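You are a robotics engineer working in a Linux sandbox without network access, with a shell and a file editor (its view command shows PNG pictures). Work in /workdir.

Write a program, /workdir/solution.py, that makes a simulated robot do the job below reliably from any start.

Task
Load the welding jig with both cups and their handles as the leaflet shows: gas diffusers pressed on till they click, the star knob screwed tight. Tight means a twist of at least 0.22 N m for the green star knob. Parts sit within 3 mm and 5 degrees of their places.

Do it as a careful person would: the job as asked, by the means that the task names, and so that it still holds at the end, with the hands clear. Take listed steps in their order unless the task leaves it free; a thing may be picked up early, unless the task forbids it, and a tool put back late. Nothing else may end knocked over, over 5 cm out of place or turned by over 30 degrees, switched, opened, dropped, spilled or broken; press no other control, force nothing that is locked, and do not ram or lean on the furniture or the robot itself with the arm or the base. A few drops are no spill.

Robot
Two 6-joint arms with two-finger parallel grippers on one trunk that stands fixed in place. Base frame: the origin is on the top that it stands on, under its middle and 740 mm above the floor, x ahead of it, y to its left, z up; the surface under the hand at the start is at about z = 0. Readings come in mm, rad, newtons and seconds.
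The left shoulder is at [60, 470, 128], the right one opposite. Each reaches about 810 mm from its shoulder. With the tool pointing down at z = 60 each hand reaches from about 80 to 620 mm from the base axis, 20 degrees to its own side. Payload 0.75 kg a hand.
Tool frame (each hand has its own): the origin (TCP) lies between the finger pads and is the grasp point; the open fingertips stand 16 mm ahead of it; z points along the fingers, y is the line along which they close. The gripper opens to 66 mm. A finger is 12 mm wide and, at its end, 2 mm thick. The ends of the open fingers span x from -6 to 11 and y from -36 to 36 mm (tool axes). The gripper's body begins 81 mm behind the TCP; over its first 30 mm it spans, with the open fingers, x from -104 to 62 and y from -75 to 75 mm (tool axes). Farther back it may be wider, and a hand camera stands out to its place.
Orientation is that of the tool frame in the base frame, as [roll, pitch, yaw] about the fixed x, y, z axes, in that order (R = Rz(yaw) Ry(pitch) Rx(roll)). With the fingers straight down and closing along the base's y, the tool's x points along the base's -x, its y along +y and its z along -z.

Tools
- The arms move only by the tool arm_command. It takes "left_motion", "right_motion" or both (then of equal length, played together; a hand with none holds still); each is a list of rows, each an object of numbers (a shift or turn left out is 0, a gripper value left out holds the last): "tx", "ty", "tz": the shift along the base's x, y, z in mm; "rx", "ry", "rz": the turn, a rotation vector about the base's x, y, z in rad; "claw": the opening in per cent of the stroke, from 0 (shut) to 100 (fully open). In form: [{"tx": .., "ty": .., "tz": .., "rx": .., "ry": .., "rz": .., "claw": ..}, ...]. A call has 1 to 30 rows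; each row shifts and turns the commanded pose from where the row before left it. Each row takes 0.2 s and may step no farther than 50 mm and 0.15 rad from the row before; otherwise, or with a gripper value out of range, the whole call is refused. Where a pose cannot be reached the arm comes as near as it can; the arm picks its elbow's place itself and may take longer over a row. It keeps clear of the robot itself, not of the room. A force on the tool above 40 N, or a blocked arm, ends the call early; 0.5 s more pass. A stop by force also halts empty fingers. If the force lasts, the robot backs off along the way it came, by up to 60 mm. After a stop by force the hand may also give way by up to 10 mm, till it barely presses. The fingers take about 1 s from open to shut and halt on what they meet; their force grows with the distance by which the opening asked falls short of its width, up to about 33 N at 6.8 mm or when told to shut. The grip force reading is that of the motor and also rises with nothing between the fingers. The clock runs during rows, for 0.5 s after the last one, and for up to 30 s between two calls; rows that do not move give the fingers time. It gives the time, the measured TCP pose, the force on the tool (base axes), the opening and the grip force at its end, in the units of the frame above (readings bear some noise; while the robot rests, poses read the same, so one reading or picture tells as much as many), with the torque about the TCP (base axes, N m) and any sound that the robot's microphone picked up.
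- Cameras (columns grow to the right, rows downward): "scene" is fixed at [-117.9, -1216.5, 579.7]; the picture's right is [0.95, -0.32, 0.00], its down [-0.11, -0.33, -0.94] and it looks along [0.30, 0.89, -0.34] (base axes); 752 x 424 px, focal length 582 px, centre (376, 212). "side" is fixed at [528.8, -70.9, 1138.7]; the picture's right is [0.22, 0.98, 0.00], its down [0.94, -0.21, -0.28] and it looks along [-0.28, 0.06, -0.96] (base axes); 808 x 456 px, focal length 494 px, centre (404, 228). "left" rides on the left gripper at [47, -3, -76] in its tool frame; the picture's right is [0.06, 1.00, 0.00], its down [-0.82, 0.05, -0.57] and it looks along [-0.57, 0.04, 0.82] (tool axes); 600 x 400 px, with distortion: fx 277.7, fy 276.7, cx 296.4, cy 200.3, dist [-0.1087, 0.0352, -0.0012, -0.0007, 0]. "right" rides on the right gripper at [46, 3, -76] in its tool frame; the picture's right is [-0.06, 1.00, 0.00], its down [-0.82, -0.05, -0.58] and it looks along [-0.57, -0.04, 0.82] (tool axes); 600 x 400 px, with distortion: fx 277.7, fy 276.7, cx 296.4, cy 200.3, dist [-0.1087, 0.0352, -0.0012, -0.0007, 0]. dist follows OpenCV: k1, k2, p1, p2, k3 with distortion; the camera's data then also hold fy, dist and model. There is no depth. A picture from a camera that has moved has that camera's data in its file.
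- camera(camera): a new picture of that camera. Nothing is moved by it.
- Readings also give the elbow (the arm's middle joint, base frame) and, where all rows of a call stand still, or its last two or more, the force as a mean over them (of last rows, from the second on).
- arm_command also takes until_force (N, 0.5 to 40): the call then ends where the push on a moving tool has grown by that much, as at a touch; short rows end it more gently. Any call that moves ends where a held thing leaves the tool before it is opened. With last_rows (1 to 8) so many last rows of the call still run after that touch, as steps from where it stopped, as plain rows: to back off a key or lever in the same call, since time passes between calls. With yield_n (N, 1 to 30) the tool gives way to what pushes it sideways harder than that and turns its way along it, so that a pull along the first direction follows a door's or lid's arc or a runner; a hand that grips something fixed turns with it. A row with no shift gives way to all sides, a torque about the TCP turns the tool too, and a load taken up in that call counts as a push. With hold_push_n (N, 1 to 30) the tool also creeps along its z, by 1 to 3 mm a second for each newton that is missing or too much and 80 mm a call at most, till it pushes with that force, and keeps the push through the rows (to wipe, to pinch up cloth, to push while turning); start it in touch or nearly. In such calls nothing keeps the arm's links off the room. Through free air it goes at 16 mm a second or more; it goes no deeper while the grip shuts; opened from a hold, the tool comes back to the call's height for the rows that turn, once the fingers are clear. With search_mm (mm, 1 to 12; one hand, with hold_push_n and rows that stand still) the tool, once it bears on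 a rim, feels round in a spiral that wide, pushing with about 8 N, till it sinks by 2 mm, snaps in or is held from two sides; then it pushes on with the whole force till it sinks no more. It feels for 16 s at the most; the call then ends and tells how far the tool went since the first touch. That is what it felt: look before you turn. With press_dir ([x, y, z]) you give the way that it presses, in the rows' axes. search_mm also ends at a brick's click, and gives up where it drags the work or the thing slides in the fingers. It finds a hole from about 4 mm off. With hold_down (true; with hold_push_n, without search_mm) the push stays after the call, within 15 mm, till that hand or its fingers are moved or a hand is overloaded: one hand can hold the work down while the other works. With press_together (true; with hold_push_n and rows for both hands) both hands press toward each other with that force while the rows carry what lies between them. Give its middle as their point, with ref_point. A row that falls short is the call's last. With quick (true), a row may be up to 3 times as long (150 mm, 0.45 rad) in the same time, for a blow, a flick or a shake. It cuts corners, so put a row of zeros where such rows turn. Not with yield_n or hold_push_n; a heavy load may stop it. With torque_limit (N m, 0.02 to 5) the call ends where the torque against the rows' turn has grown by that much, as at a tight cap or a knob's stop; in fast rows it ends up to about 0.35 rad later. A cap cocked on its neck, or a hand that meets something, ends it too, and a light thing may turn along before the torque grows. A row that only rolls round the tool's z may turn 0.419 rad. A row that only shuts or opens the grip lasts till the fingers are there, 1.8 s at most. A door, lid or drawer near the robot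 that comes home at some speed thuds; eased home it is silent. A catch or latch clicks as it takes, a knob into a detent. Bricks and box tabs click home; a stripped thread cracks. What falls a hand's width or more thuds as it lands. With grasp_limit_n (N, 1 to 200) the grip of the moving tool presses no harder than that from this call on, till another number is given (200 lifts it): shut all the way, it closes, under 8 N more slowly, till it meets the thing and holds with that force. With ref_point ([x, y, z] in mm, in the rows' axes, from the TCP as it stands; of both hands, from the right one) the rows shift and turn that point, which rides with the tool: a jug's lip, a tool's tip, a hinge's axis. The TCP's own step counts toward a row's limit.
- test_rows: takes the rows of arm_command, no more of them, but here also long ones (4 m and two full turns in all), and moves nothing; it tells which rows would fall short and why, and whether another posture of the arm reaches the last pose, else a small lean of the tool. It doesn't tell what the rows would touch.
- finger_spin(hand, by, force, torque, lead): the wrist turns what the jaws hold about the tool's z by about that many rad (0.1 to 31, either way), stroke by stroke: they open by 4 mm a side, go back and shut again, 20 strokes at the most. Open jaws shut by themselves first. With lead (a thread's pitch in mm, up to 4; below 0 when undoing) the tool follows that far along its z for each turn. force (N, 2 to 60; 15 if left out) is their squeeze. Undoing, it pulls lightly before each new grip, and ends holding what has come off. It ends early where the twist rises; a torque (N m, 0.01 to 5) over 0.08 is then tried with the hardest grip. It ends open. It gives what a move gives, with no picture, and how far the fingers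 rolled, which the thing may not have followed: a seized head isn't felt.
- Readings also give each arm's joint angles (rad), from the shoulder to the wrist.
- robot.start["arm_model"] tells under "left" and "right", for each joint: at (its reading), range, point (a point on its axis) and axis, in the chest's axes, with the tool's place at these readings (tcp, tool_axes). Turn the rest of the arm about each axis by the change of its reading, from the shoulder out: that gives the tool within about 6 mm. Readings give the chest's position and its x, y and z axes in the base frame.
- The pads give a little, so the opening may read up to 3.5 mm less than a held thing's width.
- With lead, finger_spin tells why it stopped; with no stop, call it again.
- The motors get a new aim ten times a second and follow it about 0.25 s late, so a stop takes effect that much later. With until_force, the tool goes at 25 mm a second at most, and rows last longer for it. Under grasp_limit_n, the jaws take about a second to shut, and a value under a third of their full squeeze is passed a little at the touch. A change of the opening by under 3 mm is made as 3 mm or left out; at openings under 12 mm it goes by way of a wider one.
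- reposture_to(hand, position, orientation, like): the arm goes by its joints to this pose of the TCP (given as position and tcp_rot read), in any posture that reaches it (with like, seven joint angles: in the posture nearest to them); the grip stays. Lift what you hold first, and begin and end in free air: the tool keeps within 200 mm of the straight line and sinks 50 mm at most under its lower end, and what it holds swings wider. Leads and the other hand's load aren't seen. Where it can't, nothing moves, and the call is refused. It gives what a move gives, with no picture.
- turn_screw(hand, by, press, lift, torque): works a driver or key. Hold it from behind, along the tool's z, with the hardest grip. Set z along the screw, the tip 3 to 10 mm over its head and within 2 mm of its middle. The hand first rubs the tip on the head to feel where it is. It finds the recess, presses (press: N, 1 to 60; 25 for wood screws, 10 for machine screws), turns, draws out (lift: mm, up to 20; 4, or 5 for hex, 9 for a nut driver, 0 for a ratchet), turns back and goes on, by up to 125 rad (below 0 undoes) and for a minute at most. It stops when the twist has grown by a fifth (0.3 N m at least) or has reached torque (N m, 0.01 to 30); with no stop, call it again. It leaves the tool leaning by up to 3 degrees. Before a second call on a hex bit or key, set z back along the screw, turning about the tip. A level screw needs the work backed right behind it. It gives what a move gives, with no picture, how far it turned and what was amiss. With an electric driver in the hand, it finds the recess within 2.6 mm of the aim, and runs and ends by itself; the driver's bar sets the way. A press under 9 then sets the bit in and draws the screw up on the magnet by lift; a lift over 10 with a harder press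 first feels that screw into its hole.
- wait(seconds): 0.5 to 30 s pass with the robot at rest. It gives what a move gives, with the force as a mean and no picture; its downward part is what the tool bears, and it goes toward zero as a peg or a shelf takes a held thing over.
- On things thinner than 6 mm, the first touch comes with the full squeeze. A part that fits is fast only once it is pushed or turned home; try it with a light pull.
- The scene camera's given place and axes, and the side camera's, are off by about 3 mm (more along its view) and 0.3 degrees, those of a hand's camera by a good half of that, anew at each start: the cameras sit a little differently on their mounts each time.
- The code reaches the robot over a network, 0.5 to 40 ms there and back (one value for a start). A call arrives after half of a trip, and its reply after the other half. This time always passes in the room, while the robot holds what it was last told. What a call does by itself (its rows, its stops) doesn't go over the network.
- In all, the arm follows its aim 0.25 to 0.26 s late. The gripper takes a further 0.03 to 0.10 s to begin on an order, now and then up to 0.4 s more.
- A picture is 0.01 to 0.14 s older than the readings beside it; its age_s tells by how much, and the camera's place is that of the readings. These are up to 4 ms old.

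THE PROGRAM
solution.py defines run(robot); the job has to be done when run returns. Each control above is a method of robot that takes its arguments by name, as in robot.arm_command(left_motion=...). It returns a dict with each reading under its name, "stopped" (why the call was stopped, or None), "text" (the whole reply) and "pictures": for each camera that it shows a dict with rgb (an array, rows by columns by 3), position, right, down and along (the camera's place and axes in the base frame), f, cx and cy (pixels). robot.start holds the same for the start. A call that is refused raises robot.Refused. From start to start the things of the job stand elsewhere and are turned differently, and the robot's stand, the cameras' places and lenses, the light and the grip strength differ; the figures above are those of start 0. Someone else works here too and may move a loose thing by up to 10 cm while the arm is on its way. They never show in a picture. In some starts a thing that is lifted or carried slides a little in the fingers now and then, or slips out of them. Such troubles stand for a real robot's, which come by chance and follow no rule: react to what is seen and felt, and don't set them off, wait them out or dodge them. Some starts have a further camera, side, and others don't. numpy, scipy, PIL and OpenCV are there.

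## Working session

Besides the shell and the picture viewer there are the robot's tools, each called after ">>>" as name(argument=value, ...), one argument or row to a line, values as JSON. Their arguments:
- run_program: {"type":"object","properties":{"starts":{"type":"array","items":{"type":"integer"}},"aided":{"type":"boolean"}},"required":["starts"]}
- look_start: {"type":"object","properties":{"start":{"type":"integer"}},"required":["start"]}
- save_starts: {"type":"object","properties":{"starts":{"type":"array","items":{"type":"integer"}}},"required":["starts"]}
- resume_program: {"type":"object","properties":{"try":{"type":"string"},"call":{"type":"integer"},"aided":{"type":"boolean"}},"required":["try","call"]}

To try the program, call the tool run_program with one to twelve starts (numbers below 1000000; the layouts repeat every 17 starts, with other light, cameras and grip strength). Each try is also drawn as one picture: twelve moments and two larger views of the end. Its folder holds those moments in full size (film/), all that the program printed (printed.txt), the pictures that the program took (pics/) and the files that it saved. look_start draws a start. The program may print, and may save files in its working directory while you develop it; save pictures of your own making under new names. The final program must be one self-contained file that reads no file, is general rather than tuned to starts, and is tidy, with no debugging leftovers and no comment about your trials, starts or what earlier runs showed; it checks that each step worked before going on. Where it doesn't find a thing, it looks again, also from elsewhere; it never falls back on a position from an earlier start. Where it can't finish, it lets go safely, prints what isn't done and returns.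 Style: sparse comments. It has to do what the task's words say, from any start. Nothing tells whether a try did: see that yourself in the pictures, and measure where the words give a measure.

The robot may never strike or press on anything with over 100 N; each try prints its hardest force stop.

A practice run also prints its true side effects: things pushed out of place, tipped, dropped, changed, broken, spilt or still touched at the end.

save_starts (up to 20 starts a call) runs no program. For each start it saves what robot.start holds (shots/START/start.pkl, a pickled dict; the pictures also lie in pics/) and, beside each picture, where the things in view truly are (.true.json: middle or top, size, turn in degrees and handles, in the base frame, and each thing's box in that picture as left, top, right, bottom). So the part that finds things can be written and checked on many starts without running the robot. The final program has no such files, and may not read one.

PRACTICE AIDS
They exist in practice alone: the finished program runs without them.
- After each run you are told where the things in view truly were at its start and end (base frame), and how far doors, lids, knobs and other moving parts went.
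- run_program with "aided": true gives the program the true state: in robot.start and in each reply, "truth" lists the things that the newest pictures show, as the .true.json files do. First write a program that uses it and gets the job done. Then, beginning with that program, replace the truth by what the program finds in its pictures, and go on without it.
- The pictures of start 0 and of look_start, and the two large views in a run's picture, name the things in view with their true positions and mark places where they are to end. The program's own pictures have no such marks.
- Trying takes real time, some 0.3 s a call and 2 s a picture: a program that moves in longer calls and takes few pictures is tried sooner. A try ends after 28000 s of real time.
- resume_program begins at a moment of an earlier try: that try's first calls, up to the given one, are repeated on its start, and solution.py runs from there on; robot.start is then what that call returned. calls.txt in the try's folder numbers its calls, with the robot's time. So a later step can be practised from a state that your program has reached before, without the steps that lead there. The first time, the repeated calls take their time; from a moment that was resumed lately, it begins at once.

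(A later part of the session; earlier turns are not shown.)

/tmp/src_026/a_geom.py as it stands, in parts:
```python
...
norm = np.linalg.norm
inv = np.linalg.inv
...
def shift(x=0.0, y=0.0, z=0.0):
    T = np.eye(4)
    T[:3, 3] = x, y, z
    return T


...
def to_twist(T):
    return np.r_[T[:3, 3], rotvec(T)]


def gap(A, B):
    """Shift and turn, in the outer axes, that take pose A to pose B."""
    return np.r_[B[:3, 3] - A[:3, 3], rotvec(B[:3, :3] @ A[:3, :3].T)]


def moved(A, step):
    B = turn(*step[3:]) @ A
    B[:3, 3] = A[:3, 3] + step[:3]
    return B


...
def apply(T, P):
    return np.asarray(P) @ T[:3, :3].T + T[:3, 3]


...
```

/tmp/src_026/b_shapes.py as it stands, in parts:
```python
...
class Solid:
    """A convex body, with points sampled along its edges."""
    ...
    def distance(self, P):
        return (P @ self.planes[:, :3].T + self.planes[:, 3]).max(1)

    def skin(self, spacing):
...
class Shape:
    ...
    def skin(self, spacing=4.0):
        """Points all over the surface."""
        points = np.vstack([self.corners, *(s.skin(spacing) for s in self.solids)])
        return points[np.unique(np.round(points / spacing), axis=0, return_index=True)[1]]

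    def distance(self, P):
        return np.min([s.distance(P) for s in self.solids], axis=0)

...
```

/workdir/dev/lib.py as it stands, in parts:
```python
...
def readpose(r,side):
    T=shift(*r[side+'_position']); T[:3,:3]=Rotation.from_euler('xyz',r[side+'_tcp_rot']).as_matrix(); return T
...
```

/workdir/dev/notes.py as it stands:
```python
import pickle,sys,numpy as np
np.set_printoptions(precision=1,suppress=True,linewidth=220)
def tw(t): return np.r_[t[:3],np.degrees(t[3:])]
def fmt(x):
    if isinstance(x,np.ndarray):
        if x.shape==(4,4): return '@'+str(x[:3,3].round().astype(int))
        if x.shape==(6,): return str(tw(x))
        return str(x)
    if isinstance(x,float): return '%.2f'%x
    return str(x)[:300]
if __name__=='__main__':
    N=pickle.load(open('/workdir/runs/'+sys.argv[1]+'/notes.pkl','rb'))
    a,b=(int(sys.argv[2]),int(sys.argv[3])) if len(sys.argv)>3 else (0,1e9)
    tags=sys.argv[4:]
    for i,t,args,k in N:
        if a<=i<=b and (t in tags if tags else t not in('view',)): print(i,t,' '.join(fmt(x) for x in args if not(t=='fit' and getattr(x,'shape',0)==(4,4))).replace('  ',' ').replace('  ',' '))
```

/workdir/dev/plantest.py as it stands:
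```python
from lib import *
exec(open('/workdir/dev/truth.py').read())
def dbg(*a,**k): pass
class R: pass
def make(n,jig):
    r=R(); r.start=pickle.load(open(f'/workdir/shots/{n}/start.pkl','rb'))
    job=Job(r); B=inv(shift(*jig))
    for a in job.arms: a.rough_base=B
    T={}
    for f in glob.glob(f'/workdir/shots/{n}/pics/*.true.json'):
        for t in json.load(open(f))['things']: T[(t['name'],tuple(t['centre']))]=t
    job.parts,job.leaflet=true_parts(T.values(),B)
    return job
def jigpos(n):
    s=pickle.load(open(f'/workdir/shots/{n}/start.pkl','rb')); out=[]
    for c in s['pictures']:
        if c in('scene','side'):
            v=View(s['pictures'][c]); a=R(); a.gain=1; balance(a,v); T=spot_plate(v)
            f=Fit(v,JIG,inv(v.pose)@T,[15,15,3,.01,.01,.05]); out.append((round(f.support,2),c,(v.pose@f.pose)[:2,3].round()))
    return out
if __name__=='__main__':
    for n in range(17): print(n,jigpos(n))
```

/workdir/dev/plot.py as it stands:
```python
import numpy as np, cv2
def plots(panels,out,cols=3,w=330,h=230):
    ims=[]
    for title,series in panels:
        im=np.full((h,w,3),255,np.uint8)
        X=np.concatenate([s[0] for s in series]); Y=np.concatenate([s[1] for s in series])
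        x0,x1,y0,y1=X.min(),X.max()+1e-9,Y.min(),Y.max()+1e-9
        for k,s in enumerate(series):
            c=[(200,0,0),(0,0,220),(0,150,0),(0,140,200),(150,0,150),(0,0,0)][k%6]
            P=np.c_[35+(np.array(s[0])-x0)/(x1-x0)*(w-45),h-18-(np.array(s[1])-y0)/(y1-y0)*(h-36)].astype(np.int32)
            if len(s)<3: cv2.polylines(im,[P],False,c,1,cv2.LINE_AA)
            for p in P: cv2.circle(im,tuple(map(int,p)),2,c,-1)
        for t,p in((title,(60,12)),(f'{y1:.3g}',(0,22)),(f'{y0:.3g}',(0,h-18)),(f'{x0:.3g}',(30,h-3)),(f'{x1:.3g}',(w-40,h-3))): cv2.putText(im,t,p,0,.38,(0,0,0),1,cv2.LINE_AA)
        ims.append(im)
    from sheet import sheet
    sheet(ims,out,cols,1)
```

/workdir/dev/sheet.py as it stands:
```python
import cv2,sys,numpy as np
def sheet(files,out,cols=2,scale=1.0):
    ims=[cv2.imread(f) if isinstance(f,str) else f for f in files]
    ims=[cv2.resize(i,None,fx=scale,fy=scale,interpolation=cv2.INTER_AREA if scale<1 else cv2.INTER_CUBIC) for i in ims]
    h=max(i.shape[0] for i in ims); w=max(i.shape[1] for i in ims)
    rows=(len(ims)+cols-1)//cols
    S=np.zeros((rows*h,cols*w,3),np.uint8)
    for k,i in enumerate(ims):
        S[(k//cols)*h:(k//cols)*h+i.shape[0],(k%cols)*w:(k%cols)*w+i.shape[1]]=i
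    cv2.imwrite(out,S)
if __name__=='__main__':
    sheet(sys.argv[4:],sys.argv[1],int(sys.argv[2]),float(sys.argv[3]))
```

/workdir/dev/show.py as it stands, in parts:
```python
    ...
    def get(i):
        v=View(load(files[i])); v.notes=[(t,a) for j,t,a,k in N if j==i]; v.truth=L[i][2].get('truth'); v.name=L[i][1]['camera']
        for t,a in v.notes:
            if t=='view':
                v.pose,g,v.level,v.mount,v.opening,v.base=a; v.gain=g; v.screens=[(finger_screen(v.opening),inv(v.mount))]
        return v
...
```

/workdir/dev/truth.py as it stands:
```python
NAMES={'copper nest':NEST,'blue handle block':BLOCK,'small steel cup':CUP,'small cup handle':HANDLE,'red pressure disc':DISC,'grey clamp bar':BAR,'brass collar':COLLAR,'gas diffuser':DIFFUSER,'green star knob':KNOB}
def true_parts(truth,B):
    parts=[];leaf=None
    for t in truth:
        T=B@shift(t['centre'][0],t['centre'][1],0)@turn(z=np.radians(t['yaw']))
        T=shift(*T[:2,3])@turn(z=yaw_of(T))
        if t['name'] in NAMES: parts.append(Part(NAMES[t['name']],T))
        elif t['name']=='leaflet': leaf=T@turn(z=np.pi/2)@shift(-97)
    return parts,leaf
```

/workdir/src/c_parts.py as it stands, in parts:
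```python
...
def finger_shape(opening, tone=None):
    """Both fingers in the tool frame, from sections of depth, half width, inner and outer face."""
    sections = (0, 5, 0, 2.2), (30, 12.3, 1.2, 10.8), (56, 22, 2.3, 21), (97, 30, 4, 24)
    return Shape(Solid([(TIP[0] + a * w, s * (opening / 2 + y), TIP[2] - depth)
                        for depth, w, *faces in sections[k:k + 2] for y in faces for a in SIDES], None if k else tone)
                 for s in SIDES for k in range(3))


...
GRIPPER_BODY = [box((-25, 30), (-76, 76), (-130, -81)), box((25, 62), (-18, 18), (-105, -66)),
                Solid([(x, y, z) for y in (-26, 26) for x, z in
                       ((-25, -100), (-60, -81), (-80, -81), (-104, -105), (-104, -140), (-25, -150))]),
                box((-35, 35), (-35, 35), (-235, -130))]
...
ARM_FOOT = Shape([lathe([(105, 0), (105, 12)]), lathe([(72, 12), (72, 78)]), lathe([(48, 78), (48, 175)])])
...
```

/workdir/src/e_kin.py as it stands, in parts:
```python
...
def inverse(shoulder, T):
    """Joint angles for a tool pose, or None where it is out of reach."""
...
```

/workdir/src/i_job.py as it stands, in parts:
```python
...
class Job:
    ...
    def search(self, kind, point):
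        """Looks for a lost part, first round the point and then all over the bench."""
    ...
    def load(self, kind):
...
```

>>> run_program(
  starts=[83,73,74,75,76,77,78,87],
)

```text
start 83: the program ran to its end; ended at 828 s after 577 calls; force stops 0; side effects: none; picture: runs/041_start83/film.png
truly, at the start (base frame, mm): copper nest middle [533.0, 388.0, 9.0], turned -44.0 degrees; blue handle block middle [330.0, 323.0, 23.0], turned -122.0 degrees; small steel cup middle [212.0, 574.0, 31.0], turned 117.0 degrees; small cup handle middle [390.0, 317.0, 6.0], turned 65.0 degrees; red pressure disc middle [79.0, 277.0, 16.0], turned 167.0 degrees; copper nest middle [108.0, -257.0, 9.0], turned -106.0 degrees; blue handle block middle [217.0, -278.0, 23.0], turned -169.0 degrees; small steel cup middle [95.0, -127.0, 31.0], turned 80.0 degrees; small cup handle middle [354.0, -179.0, 6.0], turned -106.0 degrees; red pressure disc middle [520.0, -307.0, 16.0], turned 133.0 degrees; grey clamp bar middle [364.0, -64.0, 6.0], turned -97.0 degrees; brass collar middle [365.0, 78.0, 6.0], turned -38.0 degrees; gas diffuser middle [171.0, 361.0, 27.0], turned 109.0 degrees; gas diffuser middle [173.0, -57.0, 27.0], turned -46.0 degrees; green star knob middle [491.0, -210.0, 12.0], turned 12.0 degrees; leaflet middle [574.0, 75.0, 133.0], turned -90.0 degrees
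truly, at the end (base frame, mm): copper nest middle [260.0, 160.0, 25.0], turned -15.0 degrees; blue handle block middle [260.0, 205.0, 39.0], turned 90.0 degrees; small steel cup middle [260.0, 160.0, 57.0], turned -3.0 degrees; small cup handle middle [260.0, 199.0, 60.0], turned 92.0 degrees; red pressure disc middle [260.0, 160.0, 98.0], turned -179.0 degrees; copper nest middle [260.0, 40.0, 25.0], turned 134.0 degrees; blue handle block middle [260.0, -6.0, 39.0], turned -90.0 degrees; small steel cup middle [260.0, 41.0, 57.0], turned 79.0 degrees; small cup handle middle [259.0, 1.0, 60.0], turned -90.0 degrees; red pressure disc middle [260.0, 40.0, 98.0], turned -167.0 degrees; grey clamp bar middle [261.0, 101.0, 104.0], turned -90.0 degrees; brass collar middle [260.0, 100.0, 116.0], turned -9.0 degrees; gas diffuser middle [303.0, 200.0, 48.0], turned 168.0 degrees; gas diffuser middle [303.0, 0.0, 48.0], turned -106.0 degrees; green star knob middle [260.0, 100.0, 134.0], turned 102.0 degrees; espresso mug middle [623.0, 457.0, 31.0], turned -75.0 degrees
All parts are seated.
The star knob is tight.

start 73: the program ran to its end; ended at 776 s after 519 calls; force stops 0; side effects: none; picture: runs/041_start73/film.png
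truly, at the start (base frame, mm): copper nest middle [477.0, 283.0, 9.0], turned -141.0 degrees; blue handle block middle [411.0, -188.0, 23.0], turned 24.0 degrees; small steel cup middle [287.0, 222.0, 31.0], turned 171.0 degrees; small cup handle middle [295.0, 145.0, 6.0], turned 96.0 degrees; red pressure disc middle [81.0, 101.0, 16.0], turned 10.0 degrees; copper nest middle [342.0, -483.0, 9.0], turned -148.0 degrees; blue handle block middle [443.0, -100.0, 23.0], turned 147.0 degrees; small steel cup middle [317.0, -312.0, 31.0], turned -178.0 degrees; small cup handle middle [412.0, -402.0, 6.0], turned -92.0 degrees; red pressure disc middle [518.0, -472.0, 16.0], turned -46.0 degrees; grey clamp bar middle [385.0, -55.0, 6.0], turned -85.0 degrees; brass collar middle [261.0, 347.0, 6.0], turned 132.0 degrees; gas diffuser middle [363.0, 74.0, 27.0], turned 172.0 degrees; gas diffuser middle [420.0, -316.0, 27.0], turned -45.0 degrees; green star knob middle [418.0, 105.0, 12.0], turned -113.0 degrees; leaflet middle [617.0, -61.0, 133.0], turned -81.0 degrees
truly, at the end (base frame, mm): copper nest middle [260.0, -40.0, 25.0], turned -66.0 degrees; blue handle block middle [260.0, -205.0, 39.0], turned -89.0 degrees; small steel cup middle [260.0, -40.0, 57.0], turned 125.0 degrees; small cup handle middle [259.0, -1.0, 60.0], turned 91.0 degrees; red pressure disc middle [260.0, -40.0, 98.0], turned -19.0 degrees; copper nest middle [260.0, -160.0, 25.0], turned 168.0 degrees; blue handle block middle [260.0, 6.0, 39.0], turned 90.0 degrees; small steel cup middle [260.0, -159.0, 57.0], turned -118.0 degrees; small cup handle middle [260.0, -198.0, 60.0], turned -92.0 degrees; red pressure disc middle [260.0, -160.0, 98.0], turned 15.0 degrees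; grey clamp bar middle [260.0, -100.0, 104.0], turned -90.0 degrees; brass collar middle [260.0, -100.0, 116.0], turned 132.0 degrees; gas diffuser middle [303.0, 0.0, 48.0], turned -143.0 degrees; gas diffuser middle [303.0, -200.0, 48.0], turned -90.0 degrees; green star knob middle [260.0, -100.0, 134.0], turned -150.0 degrees; espresso mug middle [615.0, 473.0, 31.0], turned 110.0 degrees
All parts are seated.
The star knob is tight.

start 74: the program ran to its end; ended at 792 s after 544 calls; force stops 0; side effects: none; picture: runs/041_start74/film.png
truly, at the start (base frame, mm): copper nest middle [323.0, 148.0, 9.0], turned -46.0 degrees; blue handle block middle [183.0, 223.0, 23.0], turned 53.0 degrees; small steel cup middle [225.0, 444.0, 31.0], turned 36.0 degrees; small cup handle middle [447.0, 254.0, 6.0], turned 109.0 degrees; red pressure disc middle [463.0, 332.0, 16.0], turned 72.0 degrees; copper nest middle [440.0, -179.0, 9.0], turned -76.0 degrees; blue handle block middle [310.0, -533.0, 23.0], turned -35.0 degrees; small steel cup middle [126.0, -317.0, 31.0], turned 62.0 degrees; small cup handle middle [387.0, -308.0, 6.0], turned -122.0 degrees; red pressure disc middle [146.0, -209.0, 16.0], turned 94.0 degrees; grey clamp bar middle [390.0, -35.0, 6.0], turned 48.0 degrees; brass collar middle [311.0, 293.0, 6.0], turned -64.0 degrees; gas diffuser middle [421.0, 125.0, 27.0], turned -106.0 degrees; gas diffuser middle [439.0, -307.0, 27.0], turned -46.0 degrees; green star knob middle [307.0, -359.0, 12.0], turned -147.0 degrees; leaflet middle [620.0, -37.0, 133.0], turned -93.0 degrees
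truly, at the end (base frame, mm): copper nest middle [260.0, 10.0, 25.0], turned 44.0 degrees; blue handle block middle [260.0, 56.0, 39.0], turned 90.0 degrees; small steel cup middle [260.0, 11.0, 57.0], turned -54.0 degrees; small cup handle middle [260.0, 49.0, 60.0], turned 92.0 degrees; red pressure disc middle [260.0, 10.0, 98.0], turned 26.0 degrees; copper nest middle [260.0, -110.0, 25.0], turned -166.0 degrees; blue handle block middle [260.0, -155.0, 39.0], turned -90.0 degrees; small steel cup middle [260.0, -110.0, 57.0], turned 93.0 degrees; small cup handle middle [260.0, -148.0, 60.0], turned -90.0 degrees; red pressure disc middle [260.0, -110.0, 98.0], turned 83.0 degrees; grey clamp bar middle [260.0, -49.0, 104.0], turned 90.0 degrees; brass collar middle [260.0, -50.0, 116.0], turned -63.0 degrees; gas diffuser middle [303.0, 50.0, 48.0], turned -62.0 degrees; gas diffuser middle [303.0, -150.0, 48.0], turned -73.0 degrees; green star knob middle [260.0, -50.0, 134.0], turned 150.0 degrees; espresso mug middle [615.0, 523.0, 31.0], turned 110.0 degrees
the red pressure disc does not lie where it did
All parts are seated.
The star knob is tight.

start 75: the program ran to its end; ended at 884 s after 658 calls; force stops 0; side effects: none; picture: runs/041_start75/film.png
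truly, at the start (base frame, mm): copper nest middle [285.0, 424.0, 9.0], turned 45.0 degrees; blue handle block middle [366.0, 147.0, 23.0], turned -55.0 degrees; small steel cup middle [358.0, 292.0, 31.0], turned -64.0 degrees; small cup handle middle [481.0, 157.0, 6.0], turned 82.0 degrees; red pressure disc middle [560.0, 240.0, 16.0], turned -5.0 degrees; copper nest middle [321.0, -286.0, 9.0], turned -161.0 degrees; blue handle block middle [572.0, -389.0, 23.0], turned 161.0 degrees; small steel cup middle [197.0, -447.0, 31.0], turned 96.0 degrees; small cup handle middle [423.0, -316.0, 6.0], turned -92.0 degrees; red pressure disc middle [170.0, -308.0, 16.0], turned 11.0 degrees; grey clamp bar middle [480.0, -21.0, 6.0], turned -81.0 degrees; brass collar middle [293.0, 231.0, 6.0], turned -27.0 degrees; gas diffuser middle [115.0, 2.0, 27.0], turned -15.0 degrees; gas diffuser middle [131.0, -192.0, 27.0], turned -82.0 degrees; green star knob middle [558.0, -445.0, 12.0], turned -2.0 degrees; leaflet middle [649.0, -47.0, 133.0], turned -85.0 degrees
truly, at the end (base frame, mm): copper nest middle [310.0, 10.0, 25.0], turned 105.0 degrees; small steel cup middle [311.0, 10.0, 57.0], turned -154.0 degrees; small cup handle middle [310.0, -149.0, 60.0], turned -91.0 degrees; red pressure disc middle [310.0, 10.0, 98.0], turned -50.0 degrees; copper nest middle [310.0, -110.0, 25.0], turned 124.0 degrees; blue handle block middle [310.0, -156.0, 39.0], turned -90.0 degrees; small steel cup middle [310.0, -110.0, 57.0], turned 172.0 degrees; small cup handle middle [310.0, 49.0, 60.0], turned 91.0 degrees; red pressure disc middle [310.0, -110.0, 98.0], turned 4.0 degrees; grey clamp bar middle [310.0, -50.0, 104.0], turned -90.0 degrees; brass collar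 middle [310.0, -50.0, 116.0], turned -12.0 degrees; gas diffuser middle [353.0, 50.0, 48.0], turned 59.0 degrees; gas diffuser middle [353.0, -150.0, 48.0], turned -174.0 degrees; green star knob middle [310.0, -50.0, 134.0], turned -17.0 degrees
the right arm stopped: stopped in row 6 (right hand): the held thing left the tool; the commanded pose is now the measured one
All parts are seated.
The star knob is tight.

start 76: the program ran to its end; ended at 824 s after 519 calls; force stops 0; side effects: none; picture: runs/041_start76/film.png
truly, at the start (base frame, mm): copper nest middle [127.0, 217.0, 9.0], turned 57.0 degrees; blue handle block middle [361.0, 267.0, 23.0], turned -60.0 degrees; small steel cup middle [562.0, 345.0, 31.0], turned -37.0 degrees; small cup handle middle [423.0, 293.0, 6.0], turned 91.0 degrees; red pressure disc middle [346.0, 516.0, 16.0], turned 34.0 degrees; copper nest middle [150.0, -289.0, 9.0], turned 86.0 degrees; blue handle block middle [445.0, -44.0, 23.0], turned 178.0 degrees; small steel cup middle [168.0, -59.0, 31.0], turned 85.0 degrees; small cup handle middle [414.0, -131.0, 6.0], turned -72.0 degrees; red pressure disc middle [317.0, -403.0, 16.0], turned -40.0 degrees; grey clamp bar middle [448.0, 94.0, 6.0], turned -74.0 degrees; brass collar middle [477.0, 232.0, 6.0], turned -142.0 degrees; gas diffuser middle [386.0, 393.0, 27.0], turned -11.0 degrees; gas diffuser middle [503.0, -283.0, 27.0], turned 129.0 degrees; green star knob middle [315.0, -154.0, 12.0], turned -22.0 degrees; leaflet middle [626.0, 28.0, 133.0], turned -95.0 degrees
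truly, at the end (base frame, mm): copper nest middle [310.0, 110.0, 25.0], turned 177.0 degrees; blue handle block middle [310.0, 156.0, 39.0], turned 90.0 degrees; small steel cup middle [310.0, 110.0, 57.0], turned -113.0 degrees; small cup handle middle [310.0, -48.0, 60.0], turned -92.0 degrees; red pressure disc middle [310.0, 110.0, 98.0], turned -26.0 degrees; copper nest middle [310.0, -10.0, 25.0], turned -34.0 degrees; blue handle block middle [310.0, -55.0, 39.0], turned -90.0 degrees; small steel cup middle [310.0, -10.0, 57.0], turned 100.0 degrees; small cup handle middle [310.0, 148.0, 60.0], turned 92.0 degrees; red pressure disc middle [310.0, -9.0, 98.0], turned 4.0 degrees; grey clamp bar middle [310.0, 51.0, 104.0], turned -90.0 degrees; brass collar middle [310.0, 50.0, 116.0], turned -111.0 degrees; gas diffuser middle [353.0, 150.0, 48.0], turned 20.0 degrees; gas diffuser middle [353.0, -50.0, 48.0], turned 99.0 degrees; green star knob middle [310.0, 50.0, 134.0], turned -116.0 degrees
All parts are seated.
The star knob is tight.

start 77: the program ran to its end; ended at 800 s after 512 calls; force stops 0; side effects: none; picture: runs/041_start77/film.png
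truly, at the start (base frame, mm): copper nest middle [383.0, 147.0, 9.0], turned -51.0 degrees; blue handle block middle [501.0, 64.0, 23.0], turned -153.0 degrees; small steel cup middle [552.0, 236.0, 31.0], turned -158.0 degrees; small cup handle middle [306.0, 257.0, 6.0], turned 90.0 degrees; red pressure disc middle [495.0, 353.0, 16.0], turned -107.0 degrees; copper nest middle [546.0, -316.0, 9.0], turned -23.0 degrees; blue handle block middle [186.0, -261.0, 23.0], turned 114.0 degrees; small steel cup middle [342.0, -552.0, 31.0], turned 167.0 degrees; small cup handle middle [349.0, -316.0, 6.0], turned -110.0 degrees; red pressure disc middle [258.0, -465.0, 16.0], turned -40.0 degrees; grey clamp bar middle [455.0, -78.0, 6.0], turned 101.0 degrees; brass collar middle [303.0, 308.0, 6.0], turned 36.0 degrees; gas diffuser middle [334.0, 434.0, 27.0], turned -72.0 degrees; gas diffuser middle [347.0, -263.0, 27.0], turned -105.0 degrees; green star knob middle [564.0, -407.0, 12.0], turned -45.0 degrees; leaflet middle [653.0, -33.0, 133.0], turned -93.0 degrees
truly, at the end (base frame, mm): copper nest middle [310.0, 10.0, 25.0], turned 55.0 degrees; blue handle block middle [309.0, 56.0, 39.0], turned 87.0 degrees; small steel cup middle [310.0, 10.0, 57.0], turned 127.0 degrees; small cup handle middle [309.0, 48.0, 60.0], turned 89.0 degrees; red pressure disc middle [310.0, 10.0, 98.0], turned -152.0 degrees; copper nest middle [310.0, -110.0, 25.0], turned -8.0 degrees; blue handle block middle [310.0, -156.0, 39.0], turned -90.0 degrees; small steel cup middle [311.0, -110.0, 57.0], turned -85.0 degrees; small cup handle middle [310.0, -148.0, 60.0], turned -92.0 degrees; red pressure disc middle [310.0, -110.0, 98.0], turned 20.0 degrees;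 grey clamp bar middle [310.0, -50.0, 104.0], turned 90.0 degrees; brass collar middle [310.0, -49.0, 116.0], turned -19.0 degrees; gas diffuser middle [353.0, 50.0, 48.0], turned -58.0 degrees; gas diffuser middle [353.0, -150.0, 48.0], turned -150.0 degrees; green star knob middle [310.0, -50.0, 134.0], turned -102.0 degrees
the steel cup has slid in the fingers
All parts are seated.
The star knob is tight.

start 78: the program ran to its end; ended at 892 s after 613 calls; force stops 0; side effects: none; picture: runs/041_start78/film.png
truly, at the start (base frame, mm): copper nest middle [133.0, 238.0, 9.0], turned -98.0 degrees; blue handle block middle [471.0, -150.0, 23.0], turned 124.0 degrees; small steel cup middle [185.0, 79.0, 31.0], turned -61.0 degrees; small cup handle middle [452.0, 162.0, 6.0], turned 78.0 degrees; red pressure disc middle [482.0, 16.0, 16.0], turned 83.0 degrees; copper nest middle [209.0, -499.0, 9.0], turned -144.0 degrees; blue handle block middle [357.0, -491.0, 23.0], turned 76.0 degrees; small steel cup middle [252.0, -371.0, 31.0], turned 100.0 degrees; small cup handle middle [355.0, -376.0, 6.0], turned -110.0 degrees; red pressure disc middle [129.0, -259.0, 16.0], turned -46.0 degrees; grey clamp bar middle [415.0, -75.0, 6.0], turned -84.0 degrees; brass collar middle [426.0, -280.0, 6.0], turned 63.0 degrees; gas diffuser middle [316.0, 125.0, 27.0], turned 61.0 degrees; gas diffuser middle [327.0, -308.0, 27.0], turned 20.0 degrees; green star knob middle [426.0, -480.0, 12.0], turned 173.0 degrees; leaflet middle [653.0, -69.0, 133.0], turned -93.0 degrees
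truly, at the end (base frame, mm): copper nest middle [310.0, -40.0, 25.0], turned 112.0 degrees; blue handle block middle [310.0, 5.0, 39.0], turned 90.0 degrees; small steel cup middle [310.0, -40.0, 57.0], turned 115.0 degrees; small cup handle middle [310.0, -198.0, 60.0], turned -90.0 degrees; red pressure disc middle [310.0, -39.0, 98.0], turned 68.0 degrees; copper nest middle [310.0, -160.0, 25.0], turned -174.0 degrees; blue handle block middle [310.0, -205.0, 39.0], turned -90.0 degrees; small steel cup middle [310.0, -160.0, 57.0], turned 160.0 degrees; small cup handle middle [310.0, -1.0, 60.0], turned 91.0 degrees; red pressure disc middle [310.0, -159.0, 98.0], turned -76.0 degrees; grey clamp bar middle [311.0, -100.0, 104.0], turned -90.0 degrees; brass collar middle [310.0, -101.0, 116.0], turned 33.0 degrees; gas diffuser middle [353.0, 0.0, 48.0], turned 121.0 degrees; gas diffuser middle [353.0, -200.0, 48.0], turned -26.0 degrees; green star knob middle [310.0, -100.0, 134.0], turned 102.0 degrees
the gas diffuser has slid in the fingers
the steel cup does not lie where it did
All parts are seated.
The star knob is tight.

start 87: the program ran to its end; ended at 328 s after 415 calls; force stops 0; side effects: none; picture: runs/041_start87/film.png
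truly, at the start (base frame, mm): copper nest middle [57.0, 179.0, 9.0], turned 48.0 degrees; blue handle block middle [84.0, 336.0, 23.0], turned 50.0 degrees; small steel cup middle [204.0, 275.0, 31.0], turned -83.0 degrees; small cup handle middle [306.0, 184.0, 6.0], turned 52.0 degrees; red pressure disc middle [373.0, 395.0, 16.0], turned -9.0 degrees; copper nest middle [29.0, -327.0, 9.0], turned 87.0 degrees; blue handle block middle [401.0, 12.0, 23.0], turned -25.0 degrees; small steel cup middle [493.0, -369.0, 31.0], turned -87.0 degrees; small cup handle middle [337.0, -317.0, 6.0], turned -99.0 degrees; red pressure disc middle [264.0, -391.0, 16.0], turned -27.0 degrees; grey clamp bar middle [165.0, -244.0, 6.0], turned -112.0 degrees; brass collar middle [90.0, 7.0, 6.0], turned -107.0 degrees; gas diffuser middle [376.0, 230.0, 27.0], turned 136.0 degrees; gas diffuser middle [250.0, -194.0, 27.0], turned -76.0 degrees; green star knob middle [393.0, -110.0, 12.0], turned 101.0 degrees; leaflet middle [549.0, 81.0, 133.0], turned -93.0 degrees
truly, at the end (base frame, mm): copper nest middle [210.0, 60.0, 25.0], turned -177.0 degrees; blue handle block middle [84.0, 336.0, 23.0], turned 50.0 degrees; small steel cup middle [204.0, 275.0, 31.0], turned -83.0 degrees; small cup handle middle [306.0, 184.0, 6.0], turned 52.0 degrees; red pressure disc middle [373.0, 395.0, 16.0], turned -9.0 degrees; copper nest middle [210.0, -60.0, 25.0], turned -63.0 degrees; blue handle block middle [210.0, 105.0, 39.0], turned 90.0 degrees; small steel cup middle [493.0, -369.0, 31.0], turned -87.0 degrees; small cup handle middle [337.0, -317.0, 6.0], turned -99.0 degrees; red pressure disc middle [264.0, -391.0, 16.0], turned -27.0 degrees; grey clamp bar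 middle [165.0, -244.0, 6.0], turned -112.0 degrees; brass collar middle [90.0, 7.0, 6.0], turned -107.0 degrees; gas diffuser middle [376.0, 230.0, 27.0], turned 136.0 degrees; gas diffuser middle [250.0, -194.0, 27.0], turned -76.0 degrees; green star knob middle [393.0, -110.0, 12.0], turned 101.0 degrees; espresso mug middle [565.0, 573.0, 31.0], turned 110.0 degrees
the left arm stopped: out of reach
Stopped: found no way to take the blue handle block to its seat
Not seated: 1 x blue handle block, 2 x gas diffuser, 2 x steel cup, 2 x cup handle, 2 x red pressure disc, 1 x grey clamp bar, 1 x brass collar, 1 x green star knob
The star knob is not tight.
```

```bash
cd /workdir/dev; export OMP_NUM_THREADS=1; python3 notes.py 041_start87 76 420 move trouble | cut -c1-260; cat trace.py; python3 - <<'EOF'
import pickle,collections
L=pickle.load(open('/workdir/runs/041_start87/log.pkl','rb'))
for i,(n,kw,r) in enumerate(L):
    if n!='test_rows' and 'out of reach' in r.get('text',''): print(i,n,r['stack'],r['text'][:700])
print(collections.Counter(n for n,_,_ in L))
print([ (i,r['text'][:300]) for i,(n,kw,r) in enumerate(L) if n=='test_rows'][-6:])
print(L[0][2]['chest position'])
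EOF
ls ../runs | grep -E 'start(2|19|36|53|70)$'
```

```text
137 move copper nest left 0.97 True @[-5 0 19] @[-153 179 0] @[ 0 60 16]
202 move copper nest right 0.98 True @[-5 0 19] @[-181 -327 0] @[ 0 -60 16]
236 move blue handle block left 3.70 True @[ 7 0 24] @[191 13 0] @[ 0 105 16]
348 move blue handle block left 9.47 False @[ 0 -7 26] @[-126 336 0] @[-127 -81 0]
353 trouble the left arm stopped: out of reach
from show import *
def trace(run,a,b):
    idx,get,L,N=runviews(run); last={}
    for i,(n,kw,r) in enumerate(L):
        if 'left_position' not in r: continue
        side='left' if 'left_motion' in kw or kw.get('hand')=='left' else 'right'
        T=readpose(r,side); S=np.array([60,470*(1 if side=='left' else -1),128.]); q=inverse(S,T)
        if a<=i<=b and side in last:
            rows=kw.get(side+'_motion',[]); c=np.array([[x.get(k,0) for k in('tx','ty','tz')] for x in rows]).sum(0)
            snd=[l for l in r['text'].split('\n') if 'sound' in l.lower() or 'heard' in l.lower()]
            print(i,n[:3],side[0],len(rows),'cmd',np.round(c,1),'moved',np.round(gap(last[side][0],T)[:3],1),'dq',np.round((q-last[side][1])*1000,1),'F',r[side+'_ft_force'],'gap',r[side+'_finger_gap'],r['stopped'] or '',*snd)
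        last[side]=T,q
if __name__=='__main__':
    for k in range(2,len(sys.argv),2): trace(sys.argv[1],int(sys.argv[k]),int(sys.argv[k+1]))
353 arm_command ['run', 'work', 'load', 'carry_out', 'pick', 'line', 'glide', 'follow', 'play', 'call'] clock: 304.1
left_position: [93.9, 334.5, 35.0]
left_tcp_rot: [3.136, -0.382, 2.441]
left_ft_force: [1.4, -0.9, 2.9]
left_torque: [0.12, 0.02, -0.08]
left_finger_gap: 44.2
left_gripper_force: 0.1
left_joint angles: [1.115, -0.215, 0.0, 2.578, 0.161, 1.138, 0.321]
left_elbow: [58.1, 475.0, 433.9]
left hand out of reach, approached as far as the arm can: row 5 (row 5: the arm would meet the robot's body; short by 4.0 mm and 0.0 rad)
right_position: [271.4, -474.1, 293.1]
right_tcp_rot: [-3.121, -0.024, -1.958]
right_ft_force: [0.8, 0.4, 0.1]
right_torque: [0.02, -0.02, 0.03]
right_finger_gap: 66.0
right_gripper_force: 0.0
right_joint angles: [0.01, -0.468, 0.0, 1.803, -0.033, 1.796, -1.182]
ri
Counter({'test_rows': 250, 'arm_command': 99, 'camera': 63, 'reposture_to': 3, 'start': 1})
[(408, "left hand would fall short: row 3, 4 (row 3: the arm would meet the robot's body; short by 8.0 mm and 0.0 rad; no clear posture reaches the last pose from here)"), (409, "left hand would fall short: row 3, 4 (row 3: the arm would meet the robot's body; short by 5.0 mm and 0.0 rad; no clear posture reaches the last pose from here)"), (410, "left hand would fall short: row 4 (row 4: the arm would meet the robot's body; short by 41.0 mm and 0.0 rad; no clear posture reaches the last pose from here; it does with the tool turned by [0.524, 0.052, -0.07] rad about the base axes)"), (411, "left hand would fall short: row 4 (row 4: the arm would meet the robot's body; short by 38.0 mm and 0.0 rad; no clear posture reaches the last pose from here; it does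 with the tool turned by [0.384, -0.332, -0.105] rad about the base axes)"), (412, "left hand would fall short: row 4 (row 4: the arm would meet the robot's body; short by 15.0 mm and 0.0 rad; no clear posture reaches the last pose from here; it does with the tool turned by [0.244, 0.035, -0.07] rad about the base axes)"), (413, "left hand would fall short: row 4 (row 4: the arm would meet the robot's body; short by 12.0 mm and 0.0 rad; no clear posture reaches the last pose from here; it does with the tool turned by [0.244, 0.035, -0.07] rad about the base axes)")]
[-0.3, 0.2, 127.9]
018_start36
019_start36
021_start36
038_start53
```

```bash
cd /workdir/dev; export OMP_NUM_THREADS=1; cat plantest2.py; ls; python3 notes.py 038_start53 76 420 move trouble | cut -c1-200 | head -8; ls ../shots | tr '\n' ' '
```

```text
from plantest import *
JIGS=[(310,-50),(309,-101),(206,2),(258,0),(257,51),(259,-96),(260,-55),(307,-51),(310,47),(305,-49),(311,-103),(259,-97),(258,-50),(310,-152),(208,50),(262,99),(209,52)]
def fake_allows(s,T,o):
    return norm((T@shift(z=-120))[:2,3]-s.foot[:2])+norm(T[:2,3]-s.foot[:2])>300
if __name__=='__main__':
  Arm.allows=fake_allows
  for n in map(int,sys.argv[1:]):
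    job=make(n,JIGS[n]); job.scenery=[(LEAFLET,job.leaflet)] if job.leaflet is not None else []; t=time.time(); out=[]
    for kind in LEAFLET_ORDER:
        o=kind.name.split()[-1][:2]+':'
        for k in range(5):
            if not job.open_seats(kind): break
            try: m=job.next_move(kind)
            except Trouble: m=NO_MOVE
            if m.cost==np.inf: o+=' XXX' if not job.missing(kind) else ' ?'; break
            o+=' %s%.1f'%(m.arm.name[0],m.cost)+('' if (m.seat is not None) else '>(%d,%d)'%tuple(m.target[:2,3]))
            if kind.mass>0.2: o+='[%.2f %.2f]'%tuple(shoulder_moment(m.arm.joints_for(P@m.grasp.pose),kind.mass) for P in (m.source,m.target))
            m.part.pose=shift(z=-kind.rest*(m.seat is not None))@m.target; m.part.seated=(m.seat is not None)
        out.append(o)
    a=job.nearest_arm(np.zeros(2))
    print('%2d'%n,' '.join(out),'%.2f'%max(a.ease(shift(z=188)@s@DOWN) for s in KNOB.spins),'%.0fs'%(time.time()-t))
ba0.py
ba1.py
ba2.py
ba3.py
ba4.py
ba5.py
ba6.py
ba7.py
ba8.py
barplan.py
base0.py
base1.py
blocktest.py
bt2.py
build.sh
calreplay.py
calshow.py
chro.py
cover.py
cover2.py
crop.py
ctest.py
ctest2.py
cupsee.py
cuptest.py
det.py
det2.py
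drop.py
ed.py
falsecheck.py
fric.py
fric2.py
fric3.py
hcal.py
hlook.py
jigfree.py
jigwide.py
joints.py
kin.py
lib.py
logwrap.py
lying.py
mem.sh
moment.py
notes.py
phantom.py
plantest.py
plantest2.py
plot.py
rimtest.py
sheet.py
show.py
stats.py
stops.py
surveytest.py
t1.py
t2.py
t3.py
t4.py
t5.py
t6.py
tamptest.py
tip.py
trace.py
truth.py
136 move copper nest left 0.97 True @[-5 0 19] @[-153 179 0] @[ 0 60 16]
199 move copper nest right 0.98 True @[-5 0 19] @[-181 -327 0] @[ 0 -60 16]
232 move blue handle block left 3.72 True @[ 7 0 24] @[191 12 0] @[ 0 105 16]
342 move blue handle block left 9.57 False @[ 0 -7 26] @[-127 335 0] @[-128 -81 0]
367 move blue handle block right 0.90 True @[ 8 0 24] @[-128 -81 0] @[ 0 -105 16]
388 move gas diffuser right 1.68 True @[-5 0 19] @[ 40 -194 0] @[ 43 -100 21]
415 move gas diffuser left 1.76 True @[-5 0 19] @[165 230 0] @[ 43 100 21]
0 1 10 11 12 13 14 15 16 2 3 4 5 6 7 8 9 
```

```bash
cd /workdir/dev; export OMP_NUM_THREADS=1; cat plantest.py | head -30; cat > bodyfit.py <<'EOF'
from lib import *
import re
data=[]
for run in sorted(glob.glob('/workdir/runs/0[34]*')):
    if not os.path.exists(run+'/log.pkl'): continue
    L=pickle.load(open(run+'/log.pkl','rb')); last=L[0][2]
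    for i,(n,kw,r) in enumerate(L):
        if n=='test_rows':
            side='left' if 'left_motion' in kw else 'right'; rows=kw[side+'_motion']
            if len(rows)!=4: continue
            T=[shift(z=4)@readpose(last,side)]
            for x in rows: T.append(moved(T[-1],np.array([x[k] for k in('tx','ty','tz','rx','ry','rz')])))
            m=re.search(r"row 4 \(row 4: the arm would meet the robot's body; short by ([\d.]+)",r['text'])
            ok='body' not in r['text']
            if m or ok:
                s=float(m.group(1)) if m else 0; w=gap(T[4],T[3]); P=moved(T[4],w*s/norm(w[:3]))
                data.append((run[-11:],i,side,ok,s,rows[-1]['claw']*.66,P))
        elif 'left_position' in r: last=r
pickle.dump(data,open('/tmp/body.pkl','wb')); print(len(data),sum(d[3] for d in data))
seen=set()
for run,i,side,ok,s,o,P in data:
    S=np.array([60,470*(1 if side=='left' else -1),128.]); q=inverse(S,P)
    key=tuple(np.round(to_twist(P)/[15,15,15,.2,.2,.2]))
    if ok or key in seen or q is None or norm(P[:2,3]-S[:2])>260: continue
    seen.add(key)
    if len(seen)<45: print(run,i,'%3.0f o%2.0f r%3.0f z%3.0f'%(s,o,norm(P[:2,3]-S[:2]),P[2,3]),q.round(2),'shoulder in tool',apply(inv(P),S).round())
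print(len(seen))
EOF
python3 bodyfit.py
```

```text
from lib import *
exec(open('/workdir/dev/truth.py').read())
def dbg(*a,**k): pass
class R: pass
def make(n,jig):
    r=R(); r.start=pickle.load(open(f'/workdir/shots/{n}/start.pkl','rb'))
    job=Job(r); B=inv(shift(*jig))
    for a in job.arms: a.rough_base=B
    T={}
    for f in glob.glob(f'/workdir/shots/{n}/pics/*.true.json'):
        for t in json.load(open(f))['things']: T[(t['name'],tuple(t['centre']))]=t
    job.parts,job.leaflet=true_parts(T.values(),B)
    return job
def jigpos(n):
    s=pickle.load(open(f'/workdir/shots/{n}/start.pkl','rb')); out=[]
    for c in s['pictures']:
        if c in('scene','side'):
            v=View(s['pictures'][c]); a=R(); a.gain=1; balance(a,v); T=spot_plate(v)
            f=Fit(v,JIG,inv(v.pose)@T,[15,15,3,.01,.01,.05]); out.append((round(f.support,2),c,(v.pose@f.pose)[:2,3].round()))
    return out
if __name__=='__main__':
    for n in range(17): print(n,jigpos(n))
2976 2048
030_start41 330  21 o64 r145 z 75 [ 0.49 -0.68  2.69 -0.24  1.09  1.6 ] shoulder in tool [  40. -133.  -67.]
030_start41 331  25 o64 r140 z 76 [-0.04 -0.67  2.67  0.13  1.12 -1.7 ] shoulder in tool [  6. 137. -57.]
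030_start41 332  20 o64 r145 z 74 [ 0.48 -0.64  2.68 -0.23  1.1   1.85] shoulder in tool [   4. -142.  -63.]
030_start41 333  24 o64 r140 z 75 [-0.02 -0.62  2.65  0.12  1.13 -1.95] shoulder in tool [-29. 137. -53.]
030_start41 334  15 o64 r145 z 69 [ 0.46 -0.59  2.67 -0.22  1.1   2.09] shoulder in tool [ -32. -141.  -62.]
030_start41 335  16 o64 r140 z 67 [ 0.01 -0.57  2.65  0.1   1.11 -2.17] shoulder in tool [-64. 128. -55.]
030_start41 336  15 o64 r145 z 68 [ 0.43 -0.55  2.65 -0.2   1.12  2.31] shoulder in tool [ -67. -130.  -56.]
030_start41 337   8 o64 r140 z 59 [ 0.05 -0.52  2.66  0.08  1.09 -2.39] shoulder in tool [-94. 110. -58.]
030_start41 338  15 o64 r145 z 68 [ 0.39 -0.53  2.63 -0.17  1.13  2.52] shoulder in tool [ -98. -112.  -51.]
030_start41 339   4 o64 r140 z 55 [ 0.09 -0.49  2.65  0.05  1.08 -2.59] shoulder in tool [-120.   85.  -58.]
030_start41 340   9 o64 r144 z 62 [ 0.34 -0.49  2.63 -0.14  1.11  2.72] shoulder in tool [-122.  -85.  -53.]
030_start41 341   7 o64 r145 z 62 [ 0.42 -0.73  2.77 -0.21  0.97  1.  ] shoulder in tool [ 97. -88. -90.]
030_start41 342  30 o64 r138 z 82 [ 0.04 -0.81  2.72  0.08  1.08 -0.82] shoulder in tool [ 98.  84. -67.]
030_start41 345  38 o64 r135 z 85 [-0.35 -0.63  2.64  0.28  1.24 -2.06] shoulder in tool [-10. 134. -43.]
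030_start41 346  22 o64 r146 z 75 [ 0.74 -0.56  2.66 -0.38  1.18  2.18] shoulder in tool [ -13. -143.  -59.]
030_start41 347  21 o64 r138 z 69 [-0.26 -0.52  2.64  0.26  1.18 -2.25] shoulder in tool [-44. 134. -49.]
030_start41 348  12 o64 r147 z 65 [ 0.66 -0.47  2.64 -0.35  1.16  2.36] shoulder in tool [ -47. -141.  -58.]
030_start41 349  12 o64 r139 z 61 [-0.18 -0.45  2.62  0.22  1.17 -2.42] shoulder in tool [-76. 125. -47.]
030_start41 350   9 o64 r147 z 62 [ 0.58 -0.41  2.61 -0.3   1.17  2.52] shoulder in tool [ -80. -131.  -50.]
030_start41 351   5 o64 r139 z 55 [-0.09 -0.38  2.61  0.17  1.16 -2.58] shoulder in tool [-105.  108.  -44.]
030_start41 352   6 o64 r146 z 58 [ 0.5  -0.36  2.59 -0.25  1.18  2.68] shoulder in tool [-109. -112.  -43.]
030_start41 353  28 o64 r144 z 81 [ 0.8  -0.65  2.69 -0.41  1.18  1.97] shoulder in tool [  21. -135.  -65.]
030_start41 356  55 o64 r132 z 95 [-0.62 -0.52  2.59  0.36  1.38 -2.35] shoulder in tool [-26. 132. -23.]
030_start41 357  26 o64 r147 z 76 [ 0.94 -0.43  2.63 -0.47  1.27  2.42] shoulder in tool [ -29. -145.  -51.]
030_start41 358  28 o64 r137 z 72 [-0.45 -0.4   2.6   0.34  1.28 -2.47] shoulder in tool [-56. 132. -34.]
030_start41 359  11 o64 r148 z 63 [ 0.81 -0.33  2.61 -0.43  1.23  2.55] shoulder in tool [ -60. -142.  -49.]
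030_start41 360  14 o64 r138 z 60 [-0.32 -0.31  2.57  0.29  1.26 -2.59] shoulder in tool [-86. 123. -32.]
030_start41 361   5 o64 r148 z 57 [ 0.69 -0.26  2.57 -0.37  1.24  2.67] shoulder in tool [ -91. -131.  -39.]
030_start43 401  42 o28 r176 z 68 [ 0.87 -0.33  2.65 -0.65  1.18  2.31] shoulder in tool [   8. -167.  -81.]
030_start43 402   4 o28 r198 z 45 [-0.74 -0.25  2.72  0.87  1.   -2.38] shoulder in tool [  18.  169. -132.]
030_start47 121  22 o40 r176 z 52 [-0.35 -0.43  2.62  0.08  0.94  1.29] shoulder in tool [  33. -171.  -79.]
030_start47 122  19 o40 r174 z 49 [-0.28 -0.43  2.63  0.04  0.92 -1.76] shoulder in tool [-24. 171. -82.]
030_start47 123  31 o40 r171 z 59 [-0.11 -0.47  2.63 -0.13  0.98  1.65] shoulder in tool [  13. -169.  -74.]
030_start47 124   9 o40 r177 z 40 [-0.49 -0.35  2.63  0.25  0.93 -2.09] shoulder in tool [-43. 173. -86.]
030_start47 125  10 o40 r179 z 40 [-0.55 -0.33  2.61  0.27  0.94  0.97] shoulder in tool [  52. -173.  -84.]
030_start47 126  29 o40 r170 z 56 [-0.04 -0.46  2.63 -0.17  0.97 -1.4 ] shoulder in tool [ -5. 169. -76.]
030_start47 127  41 o40 r167 z 66 [ 0.14 -0.46  2.61 -0.31  1.07  1.99] shoulder in tool [  -6. -166.  -64.]
030_start47 130  38 o40 r166 z 61 [ 0.2  -0.42  2.62 -0.34  1.07 -1.07] shoulder in tool [ 15. 166. -66.]
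030_start47 131  46 o40 r163 z 66 [ 0.37 -0.36  2.6  -0.44  1.17  2.28] shoulder in tool [ -25. -164.  -56.]
030_start47 133  48 o40 r163 z 64 [ 0.42 -0.33  2.59 -0.44  1.19 -0.8 ] shoulder in tool [ 34. 163. -53.]
030_start47 134  61 o40 r162 z 72 [ 0.57 -0.24  2.54 -0.49  1.31  2.5 ] shoulder in tool [ -44. -162.  -35.]
030_start47 136  59 o40 r162 z 66 [ 0.59 -0.19  2.54 -0.49  1.31 -0.6 ] shoulder in tool [ 51. 161. -36.]
030_start47 174  64 o40 r161 z 66 [ 0.69 -0.06  2.5  -0.53  1.4   2.66] shoulder in tool [ -61. -160.  -23.]
030_start47 189  19 o40 r176 z 53 [-0.35 -0.43  2.62  0.08  0.94  1.29] shoulder in tool [  33. -171.  -78.]
466
```

```bash
cd /workdir/dev; export OMP_NUM_THREADS=1; cat > bodyfit2.py <<'EOF'
from lib import *
data=pickle.load(open('/tmp/body.pkl','rb'))
L=pickle.load(open('/workdir/runs/041_start87/log.pkl','rb')); print('wall',np.mean([r['wall'] for n,k,r in L if n=='test_rows']))
seen=set(); rows=[]
for run,i,side,ok,s,o,P in data:
    S=np.array([60,470*(1 if side=='left' else -1),0.])
    key=(ok,)+tuple(np.round(to_twist(P)/[15,15,15,.2,.2,.2]))
    if key in seen or norm(P[:2,3]-S[:2])>260 or s>65: continue
    seen.add(key); T=shift(*-S)@P
    d=[[f.distance(apply(T,h.skin(6))).min() for f in ARM_FOOT.solids] for h in [Solid(np.vstack([x.corners for x in finger_shape(o).solids])),*GRIPPER_BODY]]
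    rows.append((ok,o,T,np.array(d)))
pickle.dump(rows,open('/tmp/body2.pkl','wb'))
B=[r for r in rows if not r[0]]; print(len(B),len(rows)-len(B))
for r in B[::12]: print('%2.0f'%r[1],r[3].round().astype(int).tolist())
print('ok');
for r in sorted([r for r in rows if r[0]],key=lambda r:r[3].min())[:12]: print('%2.0f'%r[1],r[3].round().astype(int).tolist())
EOF
python3 bodyfit2.py
```

```text
wall 0.3709445066452026
431 332
64 [[45, 18, 28], [133, 67, 7], [114, 48, 65], [154, 88, 65], [182, 116, 47]]
64 [[52, 21, 19], [141, 75, 12], [125, 59, 22], [158, 92, 73], [191, 125, 28]]
64 [[42, 20, 39], [119, 54, 27], [92, 72, 96], [159, 93, 58], [161, 96, 67]]
40 [[39, 51, 74], [123, 57, 42], [100, 79, 103], [148, 82, 92], [168, 102, 83]]
32 [[43, 66, 90], [66, 27, 50], [52, 84, 108], [117, 80, 102], [100, 66, 89]]
64 [[31, 20, 38], [125, 59, 22], [107, 73, 97], [135, 69, 57], [173, 107, 55]]
40 [[39, 58, 82], [96, 35, 50], [78, 96, 120], [116, 74, 97], [144, 82, 89]]
66 [[33, 38, 59], [123, 60, 52], [106, 98, 122], [140, 74, 39], [172, 106, 70]]
66 [[30, 40, 64], [102, 49, 54], [82, 99, 123], [148, 82, 73], [144, 93, 93]]
66 [[57, 35, 50], [139, 73, 31], [116, 77, 101], [172, 106, 77], [185, 119, 71]]
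40 [[47, 29, 48], [135, 72, 33], [116, 77, 101], [155, 89, 33], [183, 118, 56]]
44 [[38, 22, 34], [133, 69, 29], [120, 54, 30], [134, 82, 96], [183, 117, 39]]
66 [[28, 31, 49], [113, 47, 46], [94, 28, 18], [126, 80, 97], [161, 95, 36]]
66 [[18, 48, 72], [87, 54, 78], [78, 111, 135], [130, 66, 64], [126, 93, 111]]
64 [[41, 21, 35], [131, 65, 19], [113, 70, 94], [149, 83, 51], [180, 114, 51]]
64 [[36, 24, 46], [108, 42, 30], [82, 76, 100], [154, 88, 62], [150, 86, 71]]
66 [[40, 42, 64], [131, 68, 57], [111, 102, 126], [148, 82, 44], [179, 113, 77]]
66 [[15, 45, 69], [81, 46, 70], [74, 107, 131], [122, 57, 64], [121, 86, 104]]
66 [[39, 39, 60], [123, 57, 41], [100, 80, 104], [153, 87, 89], [168, 102, 81]]
66 [[22, 47, 71], [77, 40, 64], [75, 108, 132], [120, 56, 70], [121, 82, 99]]
64 [[33, 18, 37], [121, 55, 15], [102, 53, 77], [142, 76, 65], [169, 103, 55]]
64 [[37, 23, 42], [107, 41, 22], [80, 65, 89], [153, 87, 68], [148, 82, 64]]
64 [[60, 24, 38], [143, 79, 18], [121, 62, 81], [173, 107, 68], [189, 123, 60]]
28 [[31, 33, 54], [122, 58, 20], [104, 70, 94], [134, 69, 61], [171, 105, 57]]
28 [[27, 27, 45], [103, 39, 38], [83, 17, 14], [123, 74, 88], [151, 85, 26]]
28 [[36, 36, 58], [127, 64, 31], [109, 81, 105], [139, 73, 50], [176, 111, 60]]
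28 [[39, 33, 55], [124, 60, 18], [102, 63, 87], [151, 85, 66], [170, 105, 59]]
32 [[34, 39, 61], [126, 61, 25], [107, 60, 84], [139, 73, 79], [174, 108, 67]]
32 [[31, 54, 78], [73, 31, 49], [61, 92, 116], [119, 61, 84], [112, 76, 94]]
32 [[33, 44, 66], [117, 53, 43], [100, 93, 117], [127, 61, 51], [166, 100, 67]]
32 [[34, 46, 70], [90, 31, 36], [67, 82, 106], [137, 71, 73], [134, 77, 76]]
64 [[38, 22, 42], [115, 49, 21], [89, 59, 83], [155, 89, 71], [158, 92, 62]]
66 [[9, 42, 66], [59, 53, 77], [74, 107, 131], [103, 53, 73], [100, 93, 117]]
32 [[36, 33, 51], [119, 57, 17], [99, 40, 64], [144, 84, 86], [167, 101, 52]]
66 [[38, 31, 54], [113, 53, 44], [87, 88, 112], [155, 89, 74], [155, 96, 86]]
40 [[21, 45, 69], [80, 62, 86], [100, 59, 82], [96, 129, 153], [114, 102, 126]]
ok
40 [[2, 34, 58], [56, 44, 68], [77, 45, 69], [79, 112, 136], [94, 85, 109]]
40 [[3, 34, 58], [56, 44, 68], [77, 45, 69], [80, 113, 137], [94, 85, 109]]
40 [[3, 34, 58], [53, 61, 85], [67, 100, 124], [96, 56, 76], [93, 105, 129]]
28 [[27, 53, 77], [94, 54, 78], [81, 102, 126], [109, 43, 4], [143, 85, 76]]
40 [[5, 35, 59], [59, 47, 71], [80, 47, 71], [82, 115, 139], [97, 87, 111]]
28 [[29, 53, 77], [100, 54, 78], [87, 102, 126], [115, 49, 5], [149, 90, 75]]
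40 [[5, 36, 60], [59, 47, 71], [80, 47, 71], [82, 115, 139], [97, 87, 111]]
40 [[5, 36, 60], [55, 62, 86], [74, 59, 83], [92, 125, 149], [95, 107, 131]]
44 [[6, 39, 63], [67, 54, 78], [67, 100, 124], [112, 48, 42], [106, 79, 103]]
44 [[7, 35, 59], [82, 38, 62], [86, 31, 50], [85, 105, 129], [125, 77, 83]]
66 [[8, 41, 65], [58, 54, 78], [74, 107, 131], [100, 51, 71], [98, 93, 117]]
66 [[8, 41, 65], [58, 53, 76], [73, 106, 130], [102, 53, 72], [98, 92, 116]]
```

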